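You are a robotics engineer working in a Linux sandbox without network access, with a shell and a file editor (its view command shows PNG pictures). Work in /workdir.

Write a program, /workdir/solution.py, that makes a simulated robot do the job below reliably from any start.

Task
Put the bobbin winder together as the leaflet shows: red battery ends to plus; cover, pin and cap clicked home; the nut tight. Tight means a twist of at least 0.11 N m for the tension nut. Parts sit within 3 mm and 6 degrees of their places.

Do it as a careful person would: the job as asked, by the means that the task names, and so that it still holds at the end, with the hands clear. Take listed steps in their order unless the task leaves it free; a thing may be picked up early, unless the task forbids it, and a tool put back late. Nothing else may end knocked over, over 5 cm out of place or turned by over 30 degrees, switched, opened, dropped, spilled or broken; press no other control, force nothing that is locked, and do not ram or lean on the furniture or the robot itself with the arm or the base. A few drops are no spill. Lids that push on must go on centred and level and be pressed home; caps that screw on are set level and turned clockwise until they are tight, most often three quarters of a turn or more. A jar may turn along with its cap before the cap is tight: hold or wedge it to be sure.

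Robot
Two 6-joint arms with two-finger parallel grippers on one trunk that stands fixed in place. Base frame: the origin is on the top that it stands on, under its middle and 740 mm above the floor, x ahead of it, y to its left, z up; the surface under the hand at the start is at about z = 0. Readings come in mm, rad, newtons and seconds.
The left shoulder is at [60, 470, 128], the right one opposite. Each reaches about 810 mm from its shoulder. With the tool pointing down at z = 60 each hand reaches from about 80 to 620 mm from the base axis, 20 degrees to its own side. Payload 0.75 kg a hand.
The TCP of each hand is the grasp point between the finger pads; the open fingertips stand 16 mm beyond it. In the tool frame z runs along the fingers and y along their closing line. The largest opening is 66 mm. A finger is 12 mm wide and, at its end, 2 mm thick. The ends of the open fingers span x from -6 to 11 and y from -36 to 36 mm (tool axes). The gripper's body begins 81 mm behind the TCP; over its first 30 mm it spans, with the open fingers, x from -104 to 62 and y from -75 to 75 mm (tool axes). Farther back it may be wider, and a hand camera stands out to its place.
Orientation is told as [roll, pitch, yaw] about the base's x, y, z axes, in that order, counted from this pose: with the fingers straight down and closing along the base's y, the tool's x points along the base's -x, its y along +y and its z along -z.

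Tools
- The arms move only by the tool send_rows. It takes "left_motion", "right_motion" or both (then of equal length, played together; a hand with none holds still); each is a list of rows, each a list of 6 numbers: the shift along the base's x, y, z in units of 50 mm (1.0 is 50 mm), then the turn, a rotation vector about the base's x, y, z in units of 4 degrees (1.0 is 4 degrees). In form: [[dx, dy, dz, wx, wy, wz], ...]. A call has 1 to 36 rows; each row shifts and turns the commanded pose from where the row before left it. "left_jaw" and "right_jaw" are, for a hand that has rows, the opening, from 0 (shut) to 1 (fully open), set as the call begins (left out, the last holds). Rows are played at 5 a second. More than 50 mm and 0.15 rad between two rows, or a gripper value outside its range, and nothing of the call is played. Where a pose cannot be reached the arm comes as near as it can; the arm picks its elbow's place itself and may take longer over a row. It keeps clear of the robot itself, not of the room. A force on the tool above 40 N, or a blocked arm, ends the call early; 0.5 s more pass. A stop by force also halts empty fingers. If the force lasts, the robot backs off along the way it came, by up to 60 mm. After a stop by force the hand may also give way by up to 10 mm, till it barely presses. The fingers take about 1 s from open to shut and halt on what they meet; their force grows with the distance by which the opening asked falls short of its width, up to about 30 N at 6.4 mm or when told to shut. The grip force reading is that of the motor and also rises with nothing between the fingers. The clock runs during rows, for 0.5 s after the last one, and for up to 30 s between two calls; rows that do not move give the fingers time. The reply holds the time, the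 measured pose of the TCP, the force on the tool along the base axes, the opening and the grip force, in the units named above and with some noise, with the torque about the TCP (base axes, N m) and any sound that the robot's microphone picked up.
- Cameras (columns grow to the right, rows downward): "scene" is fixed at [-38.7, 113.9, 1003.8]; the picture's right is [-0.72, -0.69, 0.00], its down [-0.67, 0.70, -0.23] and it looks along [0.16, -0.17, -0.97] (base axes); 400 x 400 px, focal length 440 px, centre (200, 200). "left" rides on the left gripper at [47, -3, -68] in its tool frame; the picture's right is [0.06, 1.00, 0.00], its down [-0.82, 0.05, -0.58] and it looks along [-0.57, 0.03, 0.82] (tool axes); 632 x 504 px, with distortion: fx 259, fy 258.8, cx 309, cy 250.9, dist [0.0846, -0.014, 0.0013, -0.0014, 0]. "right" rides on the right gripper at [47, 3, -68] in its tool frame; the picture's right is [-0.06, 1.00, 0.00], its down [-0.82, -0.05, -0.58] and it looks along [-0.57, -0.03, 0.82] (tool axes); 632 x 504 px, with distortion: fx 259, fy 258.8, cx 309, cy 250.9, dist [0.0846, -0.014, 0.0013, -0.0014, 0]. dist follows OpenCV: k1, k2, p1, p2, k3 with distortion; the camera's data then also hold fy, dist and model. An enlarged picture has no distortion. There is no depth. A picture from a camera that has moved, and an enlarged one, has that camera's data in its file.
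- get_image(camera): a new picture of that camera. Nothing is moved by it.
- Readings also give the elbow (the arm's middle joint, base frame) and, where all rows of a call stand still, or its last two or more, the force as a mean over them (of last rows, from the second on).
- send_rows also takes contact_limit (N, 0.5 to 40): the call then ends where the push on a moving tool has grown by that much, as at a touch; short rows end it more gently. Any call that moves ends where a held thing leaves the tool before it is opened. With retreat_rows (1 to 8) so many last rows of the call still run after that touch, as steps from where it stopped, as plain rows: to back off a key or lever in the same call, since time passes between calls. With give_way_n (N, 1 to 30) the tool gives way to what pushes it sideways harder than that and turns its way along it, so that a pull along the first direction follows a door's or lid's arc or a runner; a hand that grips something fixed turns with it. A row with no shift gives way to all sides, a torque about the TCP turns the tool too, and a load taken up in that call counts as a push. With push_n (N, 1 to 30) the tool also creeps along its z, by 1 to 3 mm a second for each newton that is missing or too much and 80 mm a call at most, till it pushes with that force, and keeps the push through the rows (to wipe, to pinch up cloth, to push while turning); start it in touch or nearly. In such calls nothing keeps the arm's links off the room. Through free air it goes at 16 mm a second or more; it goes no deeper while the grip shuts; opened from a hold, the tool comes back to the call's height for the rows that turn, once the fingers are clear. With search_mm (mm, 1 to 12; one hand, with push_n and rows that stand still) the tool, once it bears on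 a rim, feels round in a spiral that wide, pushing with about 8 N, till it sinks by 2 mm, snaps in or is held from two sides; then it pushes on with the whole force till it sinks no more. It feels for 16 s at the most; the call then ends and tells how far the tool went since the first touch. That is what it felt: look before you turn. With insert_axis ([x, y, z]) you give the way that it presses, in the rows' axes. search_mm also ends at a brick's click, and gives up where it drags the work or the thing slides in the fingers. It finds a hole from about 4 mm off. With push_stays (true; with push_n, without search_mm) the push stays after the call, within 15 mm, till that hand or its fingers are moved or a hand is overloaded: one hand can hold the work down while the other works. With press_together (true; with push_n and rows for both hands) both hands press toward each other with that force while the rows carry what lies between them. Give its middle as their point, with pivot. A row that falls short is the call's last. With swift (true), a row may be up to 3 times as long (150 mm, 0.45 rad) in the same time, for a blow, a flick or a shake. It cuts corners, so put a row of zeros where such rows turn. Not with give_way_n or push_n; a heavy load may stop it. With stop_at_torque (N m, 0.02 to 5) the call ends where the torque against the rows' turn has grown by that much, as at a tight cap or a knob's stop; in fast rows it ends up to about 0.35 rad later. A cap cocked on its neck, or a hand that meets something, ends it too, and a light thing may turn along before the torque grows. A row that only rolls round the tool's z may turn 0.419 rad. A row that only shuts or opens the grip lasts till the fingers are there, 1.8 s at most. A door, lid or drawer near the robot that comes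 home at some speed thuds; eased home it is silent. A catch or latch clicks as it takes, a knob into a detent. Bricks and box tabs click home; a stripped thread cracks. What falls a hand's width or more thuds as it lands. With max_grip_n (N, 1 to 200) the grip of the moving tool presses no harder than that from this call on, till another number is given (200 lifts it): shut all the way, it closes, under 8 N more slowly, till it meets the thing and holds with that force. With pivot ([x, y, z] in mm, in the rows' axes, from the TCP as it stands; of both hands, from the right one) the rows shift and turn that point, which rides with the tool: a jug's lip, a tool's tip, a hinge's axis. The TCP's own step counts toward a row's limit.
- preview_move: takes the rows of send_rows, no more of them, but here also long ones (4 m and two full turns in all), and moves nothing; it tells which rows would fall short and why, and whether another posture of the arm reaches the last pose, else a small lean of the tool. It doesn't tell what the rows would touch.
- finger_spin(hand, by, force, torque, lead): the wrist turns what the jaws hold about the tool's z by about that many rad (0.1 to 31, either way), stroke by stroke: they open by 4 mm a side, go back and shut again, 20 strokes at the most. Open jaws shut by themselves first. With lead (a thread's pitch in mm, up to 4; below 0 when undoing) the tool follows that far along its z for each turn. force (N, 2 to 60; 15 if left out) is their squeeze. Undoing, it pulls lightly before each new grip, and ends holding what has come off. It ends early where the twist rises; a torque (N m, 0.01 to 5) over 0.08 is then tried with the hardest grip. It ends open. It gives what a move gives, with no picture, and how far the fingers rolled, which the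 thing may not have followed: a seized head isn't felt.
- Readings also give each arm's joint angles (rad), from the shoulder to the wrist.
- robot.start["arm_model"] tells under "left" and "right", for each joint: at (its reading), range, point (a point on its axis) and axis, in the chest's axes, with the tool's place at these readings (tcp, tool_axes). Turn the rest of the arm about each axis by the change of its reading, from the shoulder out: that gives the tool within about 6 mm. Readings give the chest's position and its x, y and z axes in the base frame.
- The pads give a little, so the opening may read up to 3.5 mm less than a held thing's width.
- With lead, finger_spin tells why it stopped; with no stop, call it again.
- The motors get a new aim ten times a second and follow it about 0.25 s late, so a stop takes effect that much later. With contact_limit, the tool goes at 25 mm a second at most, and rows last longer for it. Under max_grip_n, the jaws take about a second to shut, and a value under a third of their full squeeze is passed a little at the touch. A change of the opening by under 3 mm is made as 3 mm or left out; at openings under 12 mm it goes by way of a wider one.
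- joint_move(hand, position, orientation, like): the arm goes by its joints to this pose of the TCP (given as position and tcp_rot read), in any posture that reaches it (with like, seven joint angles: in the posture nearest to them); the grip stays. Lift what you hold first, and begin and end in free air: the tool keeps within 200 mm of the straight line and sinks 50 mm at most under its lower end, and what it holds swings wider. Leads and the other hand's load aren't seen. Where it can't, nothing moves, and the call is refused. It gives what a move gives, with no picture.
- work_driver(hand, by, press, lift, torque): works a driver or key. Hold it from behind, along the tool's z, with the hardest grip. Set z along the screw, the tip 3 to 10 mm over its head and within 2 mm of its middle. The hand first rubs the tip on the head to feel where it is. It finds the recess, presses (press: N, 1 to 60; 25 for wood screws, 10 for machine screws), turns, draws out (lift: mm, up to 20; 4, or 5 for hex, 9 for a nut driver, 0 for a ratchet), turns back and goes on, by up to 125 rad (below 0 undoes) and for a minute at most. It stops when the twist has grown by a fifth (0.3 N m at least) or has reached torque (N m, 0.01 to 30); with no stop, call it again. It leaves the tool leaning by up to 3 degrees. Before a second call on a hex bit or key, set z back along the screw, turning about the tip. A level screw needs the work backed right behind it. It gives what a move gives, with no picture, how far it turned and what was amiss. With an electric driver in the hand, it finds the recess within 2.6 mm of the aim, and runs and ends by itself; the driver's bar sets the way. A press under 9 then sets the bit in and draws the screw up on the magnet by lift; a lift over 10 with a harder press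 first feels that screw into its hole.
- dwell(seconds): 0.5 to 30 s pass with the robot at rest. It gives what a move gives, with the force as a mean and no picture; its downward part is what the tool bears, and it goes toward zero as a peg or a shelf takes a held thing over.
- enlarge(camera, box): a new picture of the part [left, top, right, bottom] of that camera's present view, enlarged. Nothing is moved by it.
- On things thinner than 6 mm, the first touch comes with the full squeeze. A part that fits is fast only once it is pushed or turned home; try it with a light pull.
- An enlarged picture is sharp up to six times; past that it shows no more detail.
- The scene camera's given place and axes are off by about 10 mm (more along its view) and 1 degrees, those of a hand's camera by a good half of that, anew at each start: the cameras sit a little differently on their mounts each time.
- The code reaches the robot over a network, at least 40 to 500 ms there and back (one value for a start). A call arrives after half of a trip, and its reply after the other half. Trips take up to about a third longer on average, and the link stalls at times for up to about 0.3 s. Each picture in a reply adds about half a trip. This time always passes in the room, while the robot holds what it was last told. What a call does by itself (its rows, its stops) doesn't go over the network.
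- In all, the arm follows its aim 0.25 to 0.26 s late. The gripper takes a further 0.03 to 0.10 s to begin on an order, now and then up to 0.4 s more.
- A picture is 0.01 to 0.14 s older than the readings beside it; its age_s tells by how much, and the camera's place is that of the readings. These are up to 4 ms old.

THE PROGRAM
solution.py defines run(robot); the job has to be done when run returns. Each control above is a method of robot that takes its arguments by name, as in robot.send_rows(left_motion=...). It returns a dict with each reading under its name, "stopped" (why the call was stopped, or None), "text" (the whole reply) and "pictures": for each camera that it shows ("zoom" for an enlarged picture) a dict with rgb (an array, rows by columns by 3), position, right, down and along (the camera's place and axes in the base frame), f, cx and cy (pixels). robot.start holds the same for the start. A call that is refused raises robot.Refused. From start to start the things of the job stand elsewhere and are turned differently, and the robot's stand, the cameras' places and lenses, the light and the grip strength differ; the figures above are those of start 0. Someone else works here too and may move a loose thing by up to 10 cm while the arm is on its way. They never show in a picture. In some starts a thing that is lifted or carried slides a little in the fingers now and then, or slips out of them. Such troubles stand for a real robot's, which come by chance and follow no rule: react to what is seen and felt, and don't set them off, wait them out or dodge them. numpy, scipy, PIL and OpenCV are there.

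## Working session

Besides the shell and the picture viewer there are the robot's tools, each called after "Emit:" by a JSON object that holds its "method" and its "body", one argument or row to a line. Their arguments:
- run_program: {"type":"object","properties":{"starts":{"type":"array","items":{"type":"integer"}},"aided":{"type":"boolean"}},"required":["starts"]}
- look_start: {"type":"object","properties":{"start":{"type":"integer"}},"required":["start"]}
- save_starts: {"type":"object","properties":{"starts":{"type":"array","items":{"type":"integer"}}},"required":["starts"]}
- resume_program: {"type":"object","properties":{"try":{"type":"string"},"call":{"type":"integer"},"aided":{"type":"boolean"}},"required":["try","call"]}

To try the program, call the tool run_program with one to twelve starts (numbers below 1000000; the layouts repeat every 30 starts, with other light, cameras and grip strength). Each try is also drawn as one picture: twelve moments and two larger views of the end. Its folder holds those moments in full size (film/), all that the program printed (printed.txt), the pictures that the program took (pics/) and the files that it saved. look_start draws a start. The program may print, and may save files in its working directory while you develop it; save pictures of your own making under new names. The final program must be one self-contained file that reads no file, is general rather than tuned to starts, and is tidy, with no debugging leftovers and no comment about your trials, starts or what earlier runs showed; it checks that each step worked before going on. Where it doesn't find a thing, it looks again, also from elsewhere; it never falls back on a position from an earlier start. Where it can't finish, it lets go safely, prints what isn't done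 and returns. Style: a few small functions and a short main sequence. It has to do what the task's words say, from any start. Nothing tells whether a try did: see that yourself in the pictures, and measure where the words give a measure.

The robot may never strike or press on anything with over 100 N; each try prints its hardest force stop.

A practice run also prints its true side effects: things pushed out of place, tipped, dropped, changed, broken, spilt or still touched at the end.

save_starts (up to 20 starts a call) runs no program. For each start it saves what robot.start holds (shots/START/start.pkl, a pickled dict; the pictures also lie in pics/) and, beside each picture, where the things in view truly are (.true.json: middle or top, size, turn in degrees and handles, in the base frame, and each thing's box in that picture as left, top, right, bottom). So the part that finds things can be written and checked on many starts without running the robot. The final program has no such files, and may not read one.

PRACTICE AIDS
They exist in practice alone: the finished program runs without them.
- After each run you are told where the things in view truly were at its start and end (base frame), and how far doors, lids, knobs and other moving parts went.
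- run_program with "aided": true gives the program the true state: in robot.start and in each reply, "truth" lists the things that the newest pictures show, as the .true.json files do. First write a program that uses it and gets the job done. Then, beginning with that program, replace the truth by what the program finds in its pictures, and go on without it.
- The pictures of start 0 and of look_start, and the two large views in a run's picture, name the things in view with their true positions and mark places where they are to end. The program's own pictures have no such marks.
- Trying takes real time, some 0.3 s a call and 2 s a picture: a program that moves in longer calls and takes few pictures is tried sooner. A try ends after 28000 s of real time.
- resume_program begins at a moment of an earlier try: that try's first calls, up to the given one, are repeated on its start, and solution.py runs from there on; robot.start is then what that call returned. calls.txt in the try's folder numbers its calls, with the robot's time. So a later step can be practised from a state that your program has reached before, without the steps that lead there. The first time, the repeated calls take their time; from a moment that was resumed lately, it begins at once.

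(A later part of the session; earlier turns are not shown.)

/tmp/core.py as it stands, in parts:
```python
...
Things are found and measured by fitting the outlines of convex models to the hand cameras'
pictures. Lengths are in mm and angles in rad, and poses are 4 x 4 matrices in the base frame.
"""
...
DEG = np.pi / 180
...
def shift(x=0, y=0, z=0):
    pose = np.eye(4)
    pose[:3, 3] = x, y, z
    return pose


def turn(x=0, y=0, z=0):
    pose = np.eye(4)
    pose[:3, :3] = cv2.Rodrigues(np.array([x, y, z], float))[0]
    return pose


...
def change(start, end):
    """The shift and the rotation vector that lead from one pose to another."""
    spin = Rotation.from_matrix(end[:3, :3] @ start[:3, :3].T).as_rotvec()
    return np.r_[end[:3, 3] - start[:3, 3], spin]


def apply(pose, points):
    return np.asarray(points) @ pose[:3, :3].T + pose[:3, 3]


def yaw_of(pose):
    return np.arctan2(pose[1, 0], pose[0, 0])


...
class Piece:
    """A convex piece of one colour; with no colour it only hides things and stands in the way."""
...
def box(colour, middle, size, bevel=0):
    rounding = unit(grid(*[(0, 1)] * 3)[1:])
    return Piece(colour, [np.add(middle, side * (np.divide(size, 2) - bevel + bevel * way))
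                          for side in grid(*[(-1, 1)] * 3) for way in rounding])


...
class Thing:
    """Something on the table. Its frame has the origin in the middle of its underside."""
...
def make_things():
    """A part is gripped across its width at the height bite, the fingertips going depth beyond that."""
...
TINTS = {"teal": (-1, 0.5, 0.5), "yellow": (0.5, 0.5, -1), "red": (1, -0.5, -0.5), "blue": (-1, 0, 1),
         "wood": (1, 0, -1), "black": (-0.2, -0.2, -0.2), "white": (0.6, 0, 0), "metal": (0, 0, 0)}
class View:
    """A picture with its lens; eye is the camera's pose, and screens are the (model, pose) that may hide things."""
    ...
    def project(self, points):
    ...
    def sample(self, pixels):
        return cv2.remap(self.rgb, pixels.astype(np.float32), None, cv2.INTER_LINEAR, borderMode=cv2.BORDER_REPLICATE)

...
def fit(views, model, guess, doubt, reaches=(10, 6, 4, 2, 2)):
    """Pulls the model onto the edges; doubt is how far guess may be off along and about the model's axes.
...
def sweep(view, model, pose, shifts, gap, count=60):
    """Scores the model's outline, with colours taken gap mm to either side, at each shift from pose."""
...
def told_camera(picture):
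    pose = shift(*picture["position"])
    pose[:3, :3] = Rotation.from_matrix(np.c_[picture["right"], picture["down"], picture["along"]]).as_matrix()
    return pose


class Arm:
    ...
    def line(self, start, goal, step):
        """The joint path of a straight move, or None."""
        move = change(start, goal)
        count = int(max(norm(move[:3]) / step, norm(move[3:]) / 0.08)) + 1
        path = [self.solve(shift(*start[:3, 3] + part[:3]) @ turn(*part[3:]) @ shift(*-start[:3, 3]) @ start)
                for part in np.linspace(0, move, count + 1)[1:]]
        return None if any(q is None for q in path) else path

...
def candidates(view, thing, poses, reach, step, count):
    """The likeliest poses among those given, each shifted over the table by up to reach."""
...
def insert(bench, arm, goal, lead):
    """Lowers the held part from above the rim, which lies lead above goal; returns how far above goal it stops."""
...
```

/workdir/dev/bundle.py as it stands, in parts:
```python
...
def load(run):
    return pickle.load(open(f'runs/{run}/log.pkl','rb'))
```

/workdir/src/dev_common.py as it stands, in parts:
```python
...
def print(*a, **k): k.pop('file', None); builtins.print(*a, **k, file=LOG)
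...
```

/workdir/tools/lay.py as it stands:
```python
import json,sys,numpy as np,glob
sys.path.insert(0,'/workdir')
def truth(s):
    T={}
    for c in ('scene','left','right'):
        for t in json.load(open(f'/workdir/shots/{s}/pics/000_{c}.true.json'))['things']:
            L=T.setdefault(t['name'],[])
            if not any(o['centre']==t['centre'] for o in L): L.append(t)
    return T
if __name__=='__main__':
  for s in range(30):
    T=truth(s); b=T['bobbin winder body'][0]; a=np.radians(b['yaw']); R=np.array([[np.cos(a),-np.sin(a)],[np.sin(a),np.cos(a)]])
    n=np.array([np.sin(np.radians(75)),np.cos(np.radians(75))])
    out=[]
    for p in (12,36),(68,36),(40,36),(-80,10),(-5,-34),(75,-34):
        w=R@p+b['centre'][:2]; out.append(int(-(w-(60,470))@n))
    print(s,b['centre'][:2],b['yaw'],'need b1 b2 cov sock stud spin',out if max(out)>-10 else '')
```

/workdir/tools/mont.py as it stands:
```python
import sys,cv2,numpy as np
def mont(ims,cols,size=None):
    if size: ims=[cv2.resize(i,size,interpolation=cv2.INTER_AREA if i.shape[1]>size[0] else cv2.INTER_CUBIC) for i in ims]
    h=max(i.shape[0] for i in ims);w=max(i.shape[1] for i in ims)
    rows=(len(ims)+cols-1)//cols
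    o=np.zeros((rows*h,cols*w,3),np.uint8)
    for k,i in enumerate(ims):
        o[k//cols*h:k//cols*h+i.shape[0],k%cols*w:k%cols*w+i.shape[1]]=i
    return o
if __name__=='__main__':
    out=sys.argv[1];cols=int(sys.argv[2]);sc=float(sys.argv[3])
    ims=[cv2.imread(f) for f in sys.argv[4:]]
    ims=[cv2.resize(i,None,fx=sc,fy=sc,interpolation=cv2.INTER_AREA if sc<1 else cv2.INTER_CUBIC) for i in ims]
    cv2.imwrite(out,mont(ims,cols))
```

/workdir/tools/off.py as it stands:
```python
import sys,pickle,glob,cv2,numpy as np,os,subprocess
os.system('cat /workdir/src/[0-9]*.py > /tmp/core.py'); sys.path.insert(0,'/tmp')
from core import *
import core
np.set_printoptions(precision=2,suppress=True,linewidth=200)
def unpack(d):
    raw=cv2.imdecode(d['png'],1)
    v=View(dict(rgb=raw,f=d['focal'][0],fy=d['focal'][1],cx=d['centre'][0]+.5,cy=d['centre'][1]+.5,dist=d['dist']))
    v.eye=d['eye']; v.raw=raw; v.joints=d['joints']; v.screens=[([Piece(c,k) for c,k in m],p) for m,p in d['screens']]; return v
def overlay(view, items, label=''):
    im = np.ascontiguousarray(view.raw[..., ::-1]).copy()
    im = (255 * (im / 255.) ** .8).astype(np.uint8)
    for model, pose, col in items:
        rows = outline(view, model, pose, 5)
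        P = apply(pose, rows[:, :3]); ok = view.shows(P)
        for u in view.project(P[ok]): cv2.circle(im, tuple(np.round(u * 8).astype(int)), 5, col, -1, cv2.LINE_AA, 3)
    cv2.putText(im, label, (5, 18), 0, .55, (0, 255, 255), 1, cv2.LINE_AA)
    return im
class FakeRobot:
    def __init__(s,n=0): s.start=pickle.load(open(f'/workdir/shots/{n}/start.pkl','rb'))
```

```bash
cd /workdir; grep -h -E "measure.* (spring|nut|first disc|second disc|cap|bobbin|rest|spool)" runs/02[34]_*/log.txt | head -5; python - <<'E'
import sys; sys.path.insert(0,'tools')
from off import *
from mont import mont
ims=[]
for f in sorted(glob.glob('runs/02[1-4]_*/f*.pkl')):
    try: d=pickle.load(open(f,'rb'))
    except Exception: continue
    if isinstance(d,dict) and d.get('thing') in('spring','nut'):
        v=unpack(d['views'][0]); im=v.raw[...,::-1].copy(); c=v.project(d['pose'][:3,3]+(0,0,7)).astype(int)
        im=cv2.getRectSubPix(im,(240,240),(float(c[0]),float(c[1]))); im=(255*(im/255.)**.7).astype(np.uint8)
        cv2.putText(im,f[5:-4]+' %.2f'%d['q'],(2,12),0,.4,(0,255,255)); ims.append(im)
print(len(ims)); cv2.imwrite('view/m.png',mont(ims[:24],6))
E
```

```text
  [017] measure l first disc q=0.63 at [318.3 -42.4  15.9] tilt 0.0 d=[-0.   0.7 -0.1 -0.   0.   0. ] 1.2s
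  [018] measure_held l first disc q=0.85 at [270.8 137.  124.1] tilt 1.6 d=[-0.1  0.1  0.9  0.1  1.5 -0. ] 1.4s
  [020] measure l first disc q=0.71 at [270.9 136.7  46.1] tilt 0.1 d=[-0.3 -0.1 -0.3 -0.   0.   0. ] 1.6s
  [021] measure l second disc q=0.48 at [318.8 -94.6  14. ] tilt 0.0 d=[ 1.2  0.6 -2.  -0.   0.  -0. ] 1.4s
  [022] measure_held l second disc q=0.50 at [269.8 136.8 125.6] tilt 0.9 d=[-0.5  0.1  2.6 -0.1  0.4 -0. ] 1.2s
10
```

View /workdir/view/m.png

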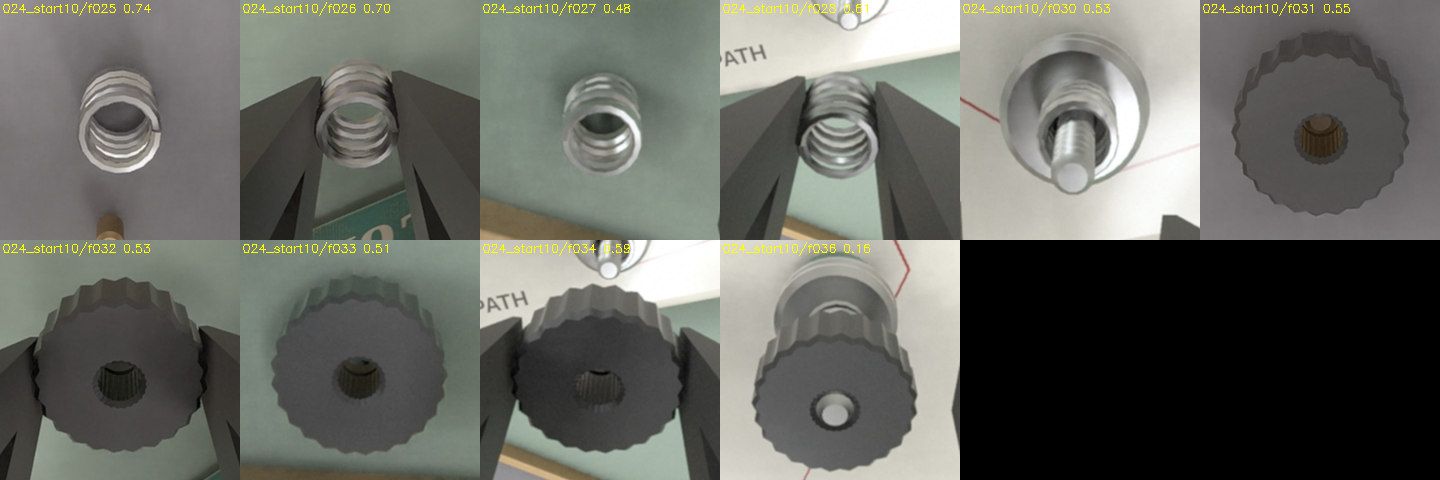

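```bash
cd /workdir; cat > /tmp/s1.py <<'E'
import sys,time; sys.path.insert(0,'/workdir/tools')
from off import *
from lay import truth
core.TINTS['grey']=(0.7,-1.4,0.7)
T=make_things()
rough={'body':T['body'].model[:4],'tray':[box('grey',(0,0,6),(280,260,12))],'leaflet':T['leaflet'].model}
def search(view,th,centre,reach,yaws):
    th2=Thing('x',rough[th.name])
    c=candidates(view,th2,[shift(*centre)@turn(z=a*DEG) for a in yaws],reach,8,8)
    tries=[fit([view],th.model,p,(20,20,8,.02,.02,.1),(6,4,3,2)) for p in c]
    return sorted(tries,key=lambda t:-t[1])
for s in range(int(sys.argv[1]),int(sys.argv[2])):
    st=FakeRobot(s).start; v=View(st['pictures']['scene']); v.eye=told_camera(st['pictures']['scene']); tr=truth(s); o=f'{s}'; t0=time.time()
    for n,tn,c,r,y in ('body','bobbin winder body',(220,170),200,range(0,360,6)),('tray','grey parts tray',(250,-180),160,range(-120,-59,4)),('leaflet','bobbin winder leaflet',(510,0),160,range(-102,-77,3)):
        tries=search(v,T[n],c,r,y); p,q,_=tries[0]; t=tr[tn][0]
        far=[x[1] for x in tries if norm(change(x[0],p)*(1,1,0,0,0,100))>15]
        o+=f" | {n} q={q:.2f} next {max(far+[0]):.2f} d={(p[:2,3]-t['centre'][:2]).round()} {(yaw_of(p)/DEG-t['yaw']+180)%360-180:.0f}"
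    print(o,round(time.time()-t0,1))
E
python /tmp/s1.py 0 40
```

```text
0 | body q=0.81 next 0.34 d=[18. 18.] 1 | tray q=0.88 next 0.31 d=[23. 17.] 1 | leaflet q=0.82 next 0.69 d=[15. 20.] 1 2.8
1 | body q=0.50 next 0.18 d=[-8.  5.] -1 | tray q=0.79 next 0.24 d=[-11.   4.] -1 | leaflet q=0.65 next 0.58 d=[-47.   9.] -0 2.9
2 | body q=0.74 next 0.32 d=[ -6. -13.] 0 | tray q=0.80 next 0.28 d=[ -6. -12.] 1 | leaflet q=0.45 next 0.39 d=[-18.  -2.] 0 2.9
3 | body q=0.61 next 0.25 d=[1. 7.] 1 | tray q=0.77 next 0.31 d=[9. 7.] 1 | leaflet q=0.79 next 0.65 d=[-3. 16.] 2 2.9
4 | body q=0.84 next 0.37 d=[16. 15.] -1 | tray q=0.78 next 0.32 d=[13. 16.] -0 | leaflet q=0.64 next 0.51 d=[-20.  15.] -0 3.0
5 | body q=0.65 next 0.19 d=[-15.  -6.] -0 | tray q=0.75 next 0.32 d=[-19.  -7.] -1 | leaflet q=0.74 next 0.50 d=[-45.  -9.] -1 2.9
6 | body q=0.55 next 0.24 d=[8. 2.] 0 | tray q=0.79 next 0.32 d=[ 7. -0.] 1 | leaflet q=0.69 next 0.47 d=[-24.   3.] 0 2.9
7 | body q=0.86 next 0.30 d=[-10.  -9.] -0 | tray q=0.80 next 0.39 d=[-15. -11.] -1 | leaflet q=0.83 next 0.49 d=[-19. -13.] -1 2.7
8 | body q=0.67 next 0.39 d=[25. -0.] 0 | tray q=0.58 next 0.31 d=[21.  9.] 1 | leaflet q=0.52 next 0.51 d=[ 36. -17.] 1 2.7
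9 | body q=0.83 next 0.30 d=[8. 4.] 0 | tray q=0.54 next 0.32 d=[13. -6.] 1 | leaflet q=0.54 next 0.38 d=[ 61. -68.] 0 2.6
10 | body q=0.75 next 0.27 d=[ 3. -2.] 0 | tray q=0.82 next 0.30 d=[ 4. -4.] 0 | leaflet q=0.70 next 0.50 d=[-26.  -2.] 1 2.9
11 | body q=0.86 next 0.34 d=[-15.   2.] -1 | tray q=0.81 next 0.34 d=[-19.  -0.] -1 | leaflet q=0.68 next 0.55 d=[-21.  -3.] -2 2.7
12 | body q=0.90 next 0.42 d=[ 2. 19.] -0 | tray q=0.78 next 0.32 d=[-3. 18.] -0 | leaflet q=0.74 next 0.51 d=[-4. 16.] -2 2.9
13 | body q=0.89 next 0.29 d=[19. 22.] -1 | tray q=0.72 next 0.31 d=[13. 19.] -1 | leaflet q=0.70 next 0.52 d=[26. 13.] -2 2.7
14 | body q=0.76 next 0.26 d=[15. -3.] -0 | tray q=0.75 next 0.28 d=[14. -2.] -1 | leaflet q=0.63 next 0.53 d=[-23.  -4.] -1 2.9
15 | body q=0.83 next 0.23 d=[14.  1.] -0 | tray q=0.79 next 0.34 d=[9. 5.] -0 | leaflet q=0.49 next 0.36 d=[-3.  5.] -0 2.7
16 | body q=0.92 next 0.33 d=[-1.  2.] -1 | tray q=0.81 next 0.34 d=[-5.  1.] -1 | leaflet q=0.77 next 0.51 d=[-8. -2.] -1 2.9
17 | body q=0.80 next 0.21 d=[-14.   1.] 1 | tray q=0.73 next 0.29 d=[-12.  -0.] -0 | leaflet q=0.57 next 0.54 d=[-19.   4.] -0 2.8
18 | body q=0.57 next 0.15 d=[1. 5.] -0 | tray q=0.82 next 0.00 d=[7. 7.] 0 | leaflet q=0.63 next 0.59 d=[-37.   9.] 1 2.9
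19 | body q=0.81 next 0.26 d=[26. 10.] -1 | tray q=0.81 next 0.31 d=[24.  8.] -1 | leaflet q=0.83 next 0.49 d=[19.  6.] -1 2.8
20 | body q=0.74 next 0.31 d=[11. 18.] 0 | tray q=0.81 next 0.35 d=[12. 16.] 0 | leaflet q=0.64 next 0.51 d=[-26.  22.] 0 2.8
21 | body q=0.85 next 0.26 d=[-1. 27.] -0 | tray q=0.69 next 0.27 d=[-1. 25.] -1 | leaflet q=0.76 next 0.61 d=[ 1. 17.] -0 2.7
22 | body q=0.86 next 0.30 d=[-4.  0.] 1 | tray q=0.80 next 0.29 d=[-5. -1.] 1 | leaflet q=0.87 next 0.51 d=[-10.   2.] 0 2.9
23 | body q=0.87 next 0.30 d=[-6.  1.] 0 | tray q=0.75 next 0.29 d=[-3. -1.] 0 | leaflet q=0.48 next 0.43 d=[-35.   2.] 1 2.8
24 | body q=0.90 next 0.29 d=[-23.  -4.] 1 | tray q=0.74 next 0.28 d=[-22.  -4.] 0 | leaflet q=0.66 next 0.60 d=[-32.  -1.] 0 2.9
25 | body q=0.82 next 0.33 d=[ 9. 16.] 1 | tray q=0.76 next 0.33 d=[ 9. 14.] 0 | leaflet q=0.83 next 0.51 d=[ 8. 14.] 1 2.7
26 | body q=0.77 next 0.41 d=[-19. -12.] -1 | tray q=0.83 next 0.28 d=[-24. -15.] -1 | leaflet q=0.69 next 0.55 d=[-26. -19.] -2 3.0
27 | body q=0.83 next 0.37 d=[ 1. -3.] 0 | tray q=0.77 next 0.29 d=[ 3. -3.] 0 | leaflet q=0.60 next 0.44 d=[ 1. -3.] 0 2.8
28 | body q=0.63 next 0.32 d=[-5. 17.] 0 | tray q=0.80 next 0.34 d=[-5. 16.] -0 | leaflet q=0.60 next 0.46 d=[-11.  15.] -0 3.1
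29 | body q=0.83 next 0.41 d=[-9.  8.] 0 | tray q=0.80 next 0.27 d=[-9.  6.] 1 | leaflet q=0.74 next 0.49 d=[-16.   8.] 0 2.9
30 | body q=0.97 next 0.34 d=[-4. -8.] -0 | tray q=0.66 next 0.39 d=[ -8. -12.] -1 | leaflet q=0.75 next 0.66 d=[ 25. -68.] 0 3.0Traceback (most recent call last):
  File "/tmp/s1.py", line 15, in <module>
    tries=search(v,T[n],c,r,y); p,q,_=tries[0]; t=tr[tn][0]
                                                  ~~^^^^
KeyError: 'bobbin winder leaflet'
```

```bash
cd /workdir; python - <<'E'
import sys; sys.path.insert(0,'tools')
from lay import *
print([(s,truth(s)['bobbin winder leaflet'][0]['size'][1:]) for s in range(0,30,3)])
E
cat >> /tmp/s1.py <<'E'
E
python - <<'E'
import sys,time; sys.path.insert(0,'/workdir/tools')
from off import *
from lay import truth
from mont import mont
T=make_things(); ims=[]
for s in (1,5,18,20,9,14):
    st=FakeRobot(s).start; pic=st['pictures']['scene']; v=View(pic); v.raw=pic['rgb']; v.eye=told_camera(pic); tr=truth(s)
    P=lambda n: shift(*tr[n][0]['centre'][:2])@turn(z=tr[n][0]['yaw']*DEG)
    p,q,_=fit([v],T['tray'].model,candidates(v,T['tray'],[P('grey parts tray')],40,2,1)[0],(20,20,8,.02,.02,.1),(4,3,2))
    v.eye=P('grey parts tray')@inv(p)@v.eye
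    ims.append(overlay(v,[(T['leaflet'].model,P('bobbin winder leaflet'),(255,0,255)),(T['body'].model,P('bobbin winder body'),(255,0,255))],str(s)))
cv2.imwrite('view/m.png',mont(ims,3))
E
```

```text
[(0, [193.0, 265.0]), (3, [193.0, 265.0]), (6, [193.0, 265.0]), (9, [193.0, 265.0]), (12, [193.0, 265.0]), (15, [193.0, 265.0]), (18, [193.0, 265.0]), (21, [193.0, 265.0]), (24, [193.0, 265.0]), (27, [193.0, 265.0])]
```

View /workdir/view/m.png

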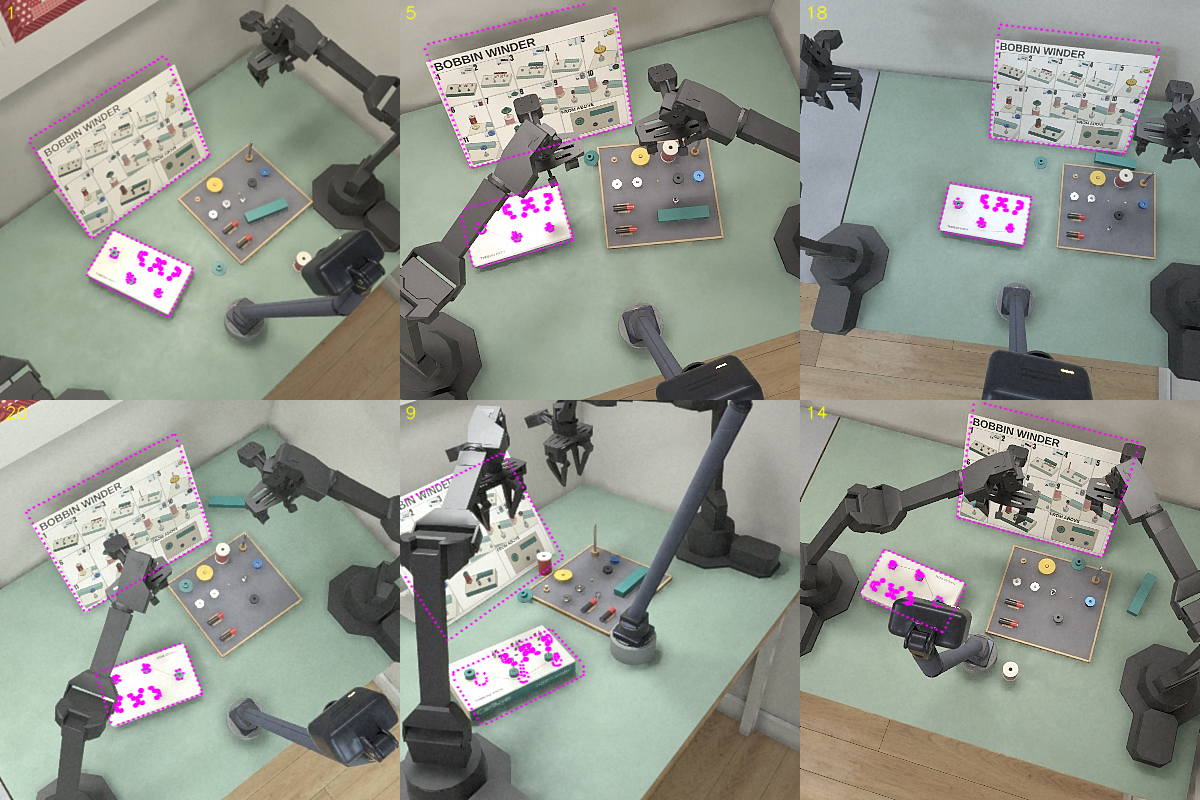

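```bash
cd /workdir; python - <<'E'
import sys,time; sys.path.insert(0,'/workdir/tools')
from off import *
from lay import truth
from mont import mont
T=make_things(); V=[]
for s in range(0,30):
    st=FakeRobot(s).start; pic=st['pictures']['scene']; v=View(pic); v.raw=pic['rgb']; v.eye=told_camera(pic); tr=truth(s)
    P=lambda n: shift(*tr[n][0]['centre'][:2])@turn(z=tr[n][0]['yaw']*DEG)
    p,q,_=fit([v],T['tray'].model,candidates(v,T['tray'],[P('grey parts tray')],40,2,1)[0],(20,20,8,.02,.02,.1),(4,3,2))
    v.eye=P('grey parts tray')@inv(p)@v.eye
    if q>.7: V.append((v,P('bobbin winder leaflet')))
R=[]
for yt in range(-20,100,6):
  for zt in range(220,290,5):
    m=[Piece("white",[(x, y + back, z) for x in (-210, 210) for y, z in ((-96, 0), (yt, zt)) for back in (0, 2)])]
    R.append((np.mean([sweep(v,m,p,np.zeros((1,3)),3,120)[0] for v,p in V]),yt,zt))
print(sorted(R)[::-1][:12])
st=FakeRobot(9).start
ims=[cv2.resize(st['pictures']['scene']['rgb'][200:340,20:220,::-1],None,fx=3,fy=3,interpolation=cv2.INTER_CUBIC)]
for f in ('runs/024_start10/f012.jpg','runs/024_start17/f013.jpg'): ims.append(cv2.imread(f))
cv2.imwrite('view/m.png',mont(ims,3))
E
```

```text
[(np.float64(0.1393581662018353), 52, 265), (np.float64(0.1375167605020927), 46, 275), (np.float64(0.13559303900134453), 58, 260), (np.float64(0.1334865131975249), 52, 270), (np.float64(0.12844264654679358), 40, 280), (np.float64(0.12745133492845795), 40, 285), (np.float64(0.12529142931446696), 46, 270), (np.float64(0.12354324973052747), 64, 250), (np.float64(0.12208643864869911), 58, 255), (np.float64(0.12086660335371115), 34, 250), (np.float64(0.12076123566572008), 64, 255), (np.float64(0.11987156320878832), 28, 225)]
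```

View /workdir/view/m.png

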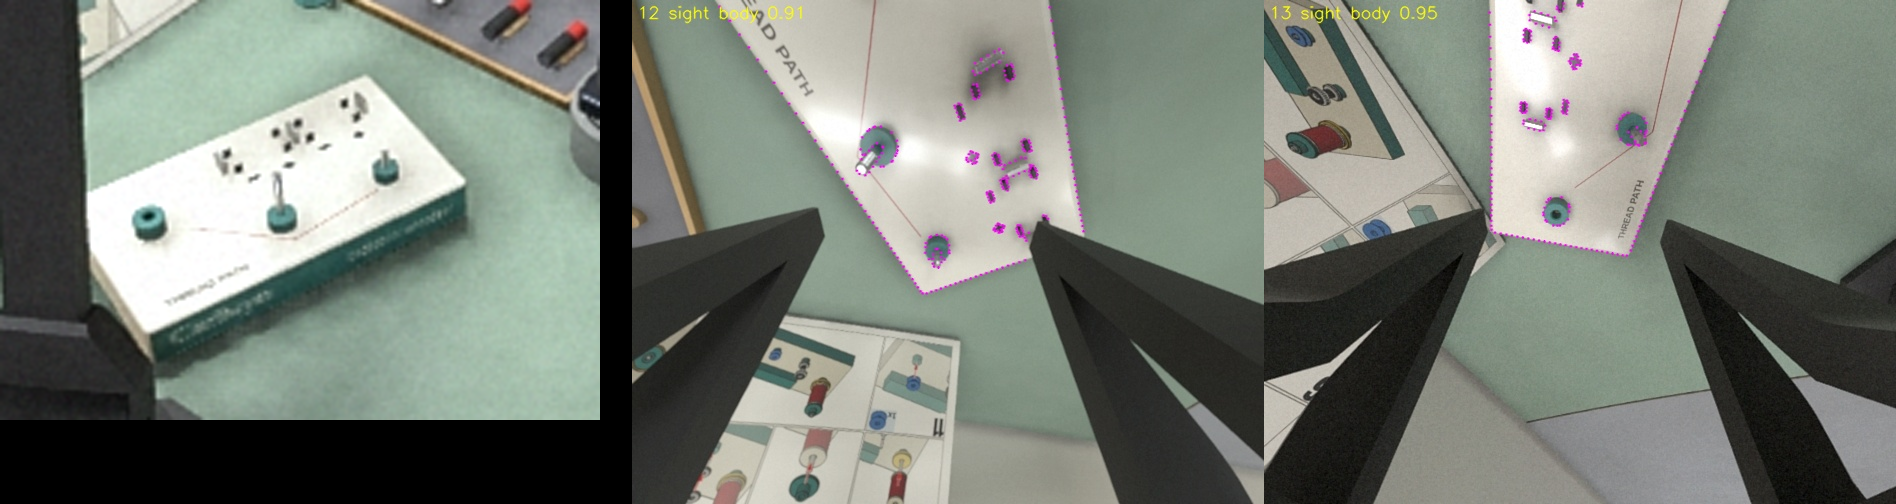

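```bash
cd /workdir; python - <<'E'
import sys; sys.path.insert(0,'tools')
from off import *
from mont import mont
C=[]
for f in sorted(glob.glob('runs/02[1-4]_*/f*.pkl')):
    try: d=pickle.load(open(f,'rb'))
    except Exception: continue
    if isinstance(d,dict) and d.get('kind')=='sight' and d['thing']=='body' and d['q']>.6:
        e=apply(inv(d['pose']),d['views'][0]['eye'][:3,3]); C.append((e[1],e[0],f))
C.sort(); print(C[:3],C[-2:]); ims=[]
for k,side in ((0,-1),(1,-1),(-1,1)):
    d=pickle.load(open(C[k][2],'rb')); v=unpack(d['views'][0])
    X,Z=np.meshgrid(np.arange(-130,130,.2),np.arange(44,-8,-.2)); P=np.stack([X,0*X+70*side,Z],-1)
    im=v.sample(v.project(apply(d['pose'],P)))[...,::-1].astype(np.uint8).copy()
    for z in (0,10,20,30,36): cv2.line(im,(0,int((44-z)*5)),(40,int((44-z)*5)),(0,0,255))
    for x in (-120,-110,110,120): cv2.line(im,(int((x+130)*5),0),(int((x+130)*5),30),(0,0,255))
    ims.append(im)
cv2.imwrite('view/m.png',mont(ims,1))
E
```

```text
[(np.float64(-77.2313680978925), np.float64(0.09454758450306144), 'runs/024_start17/f011.pkl'), (np.float64(-67.63886168998638), np.float64(35.008141179242386), 'runs/024_start17/f012.pkl'), (np.float64(-59.093854106970724), np.float64(151.92318487357534), 'runs/024_start5/f009.pkl')] [(np.float64(29.067646954657505), np.float64(-18.42327884715843), 'runs/024_start5/f014.pkl'), (np.float64(35.45460102018657), np.float64(-7.657970243755528), 'runs/024_start6/f014.pkl')]
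```

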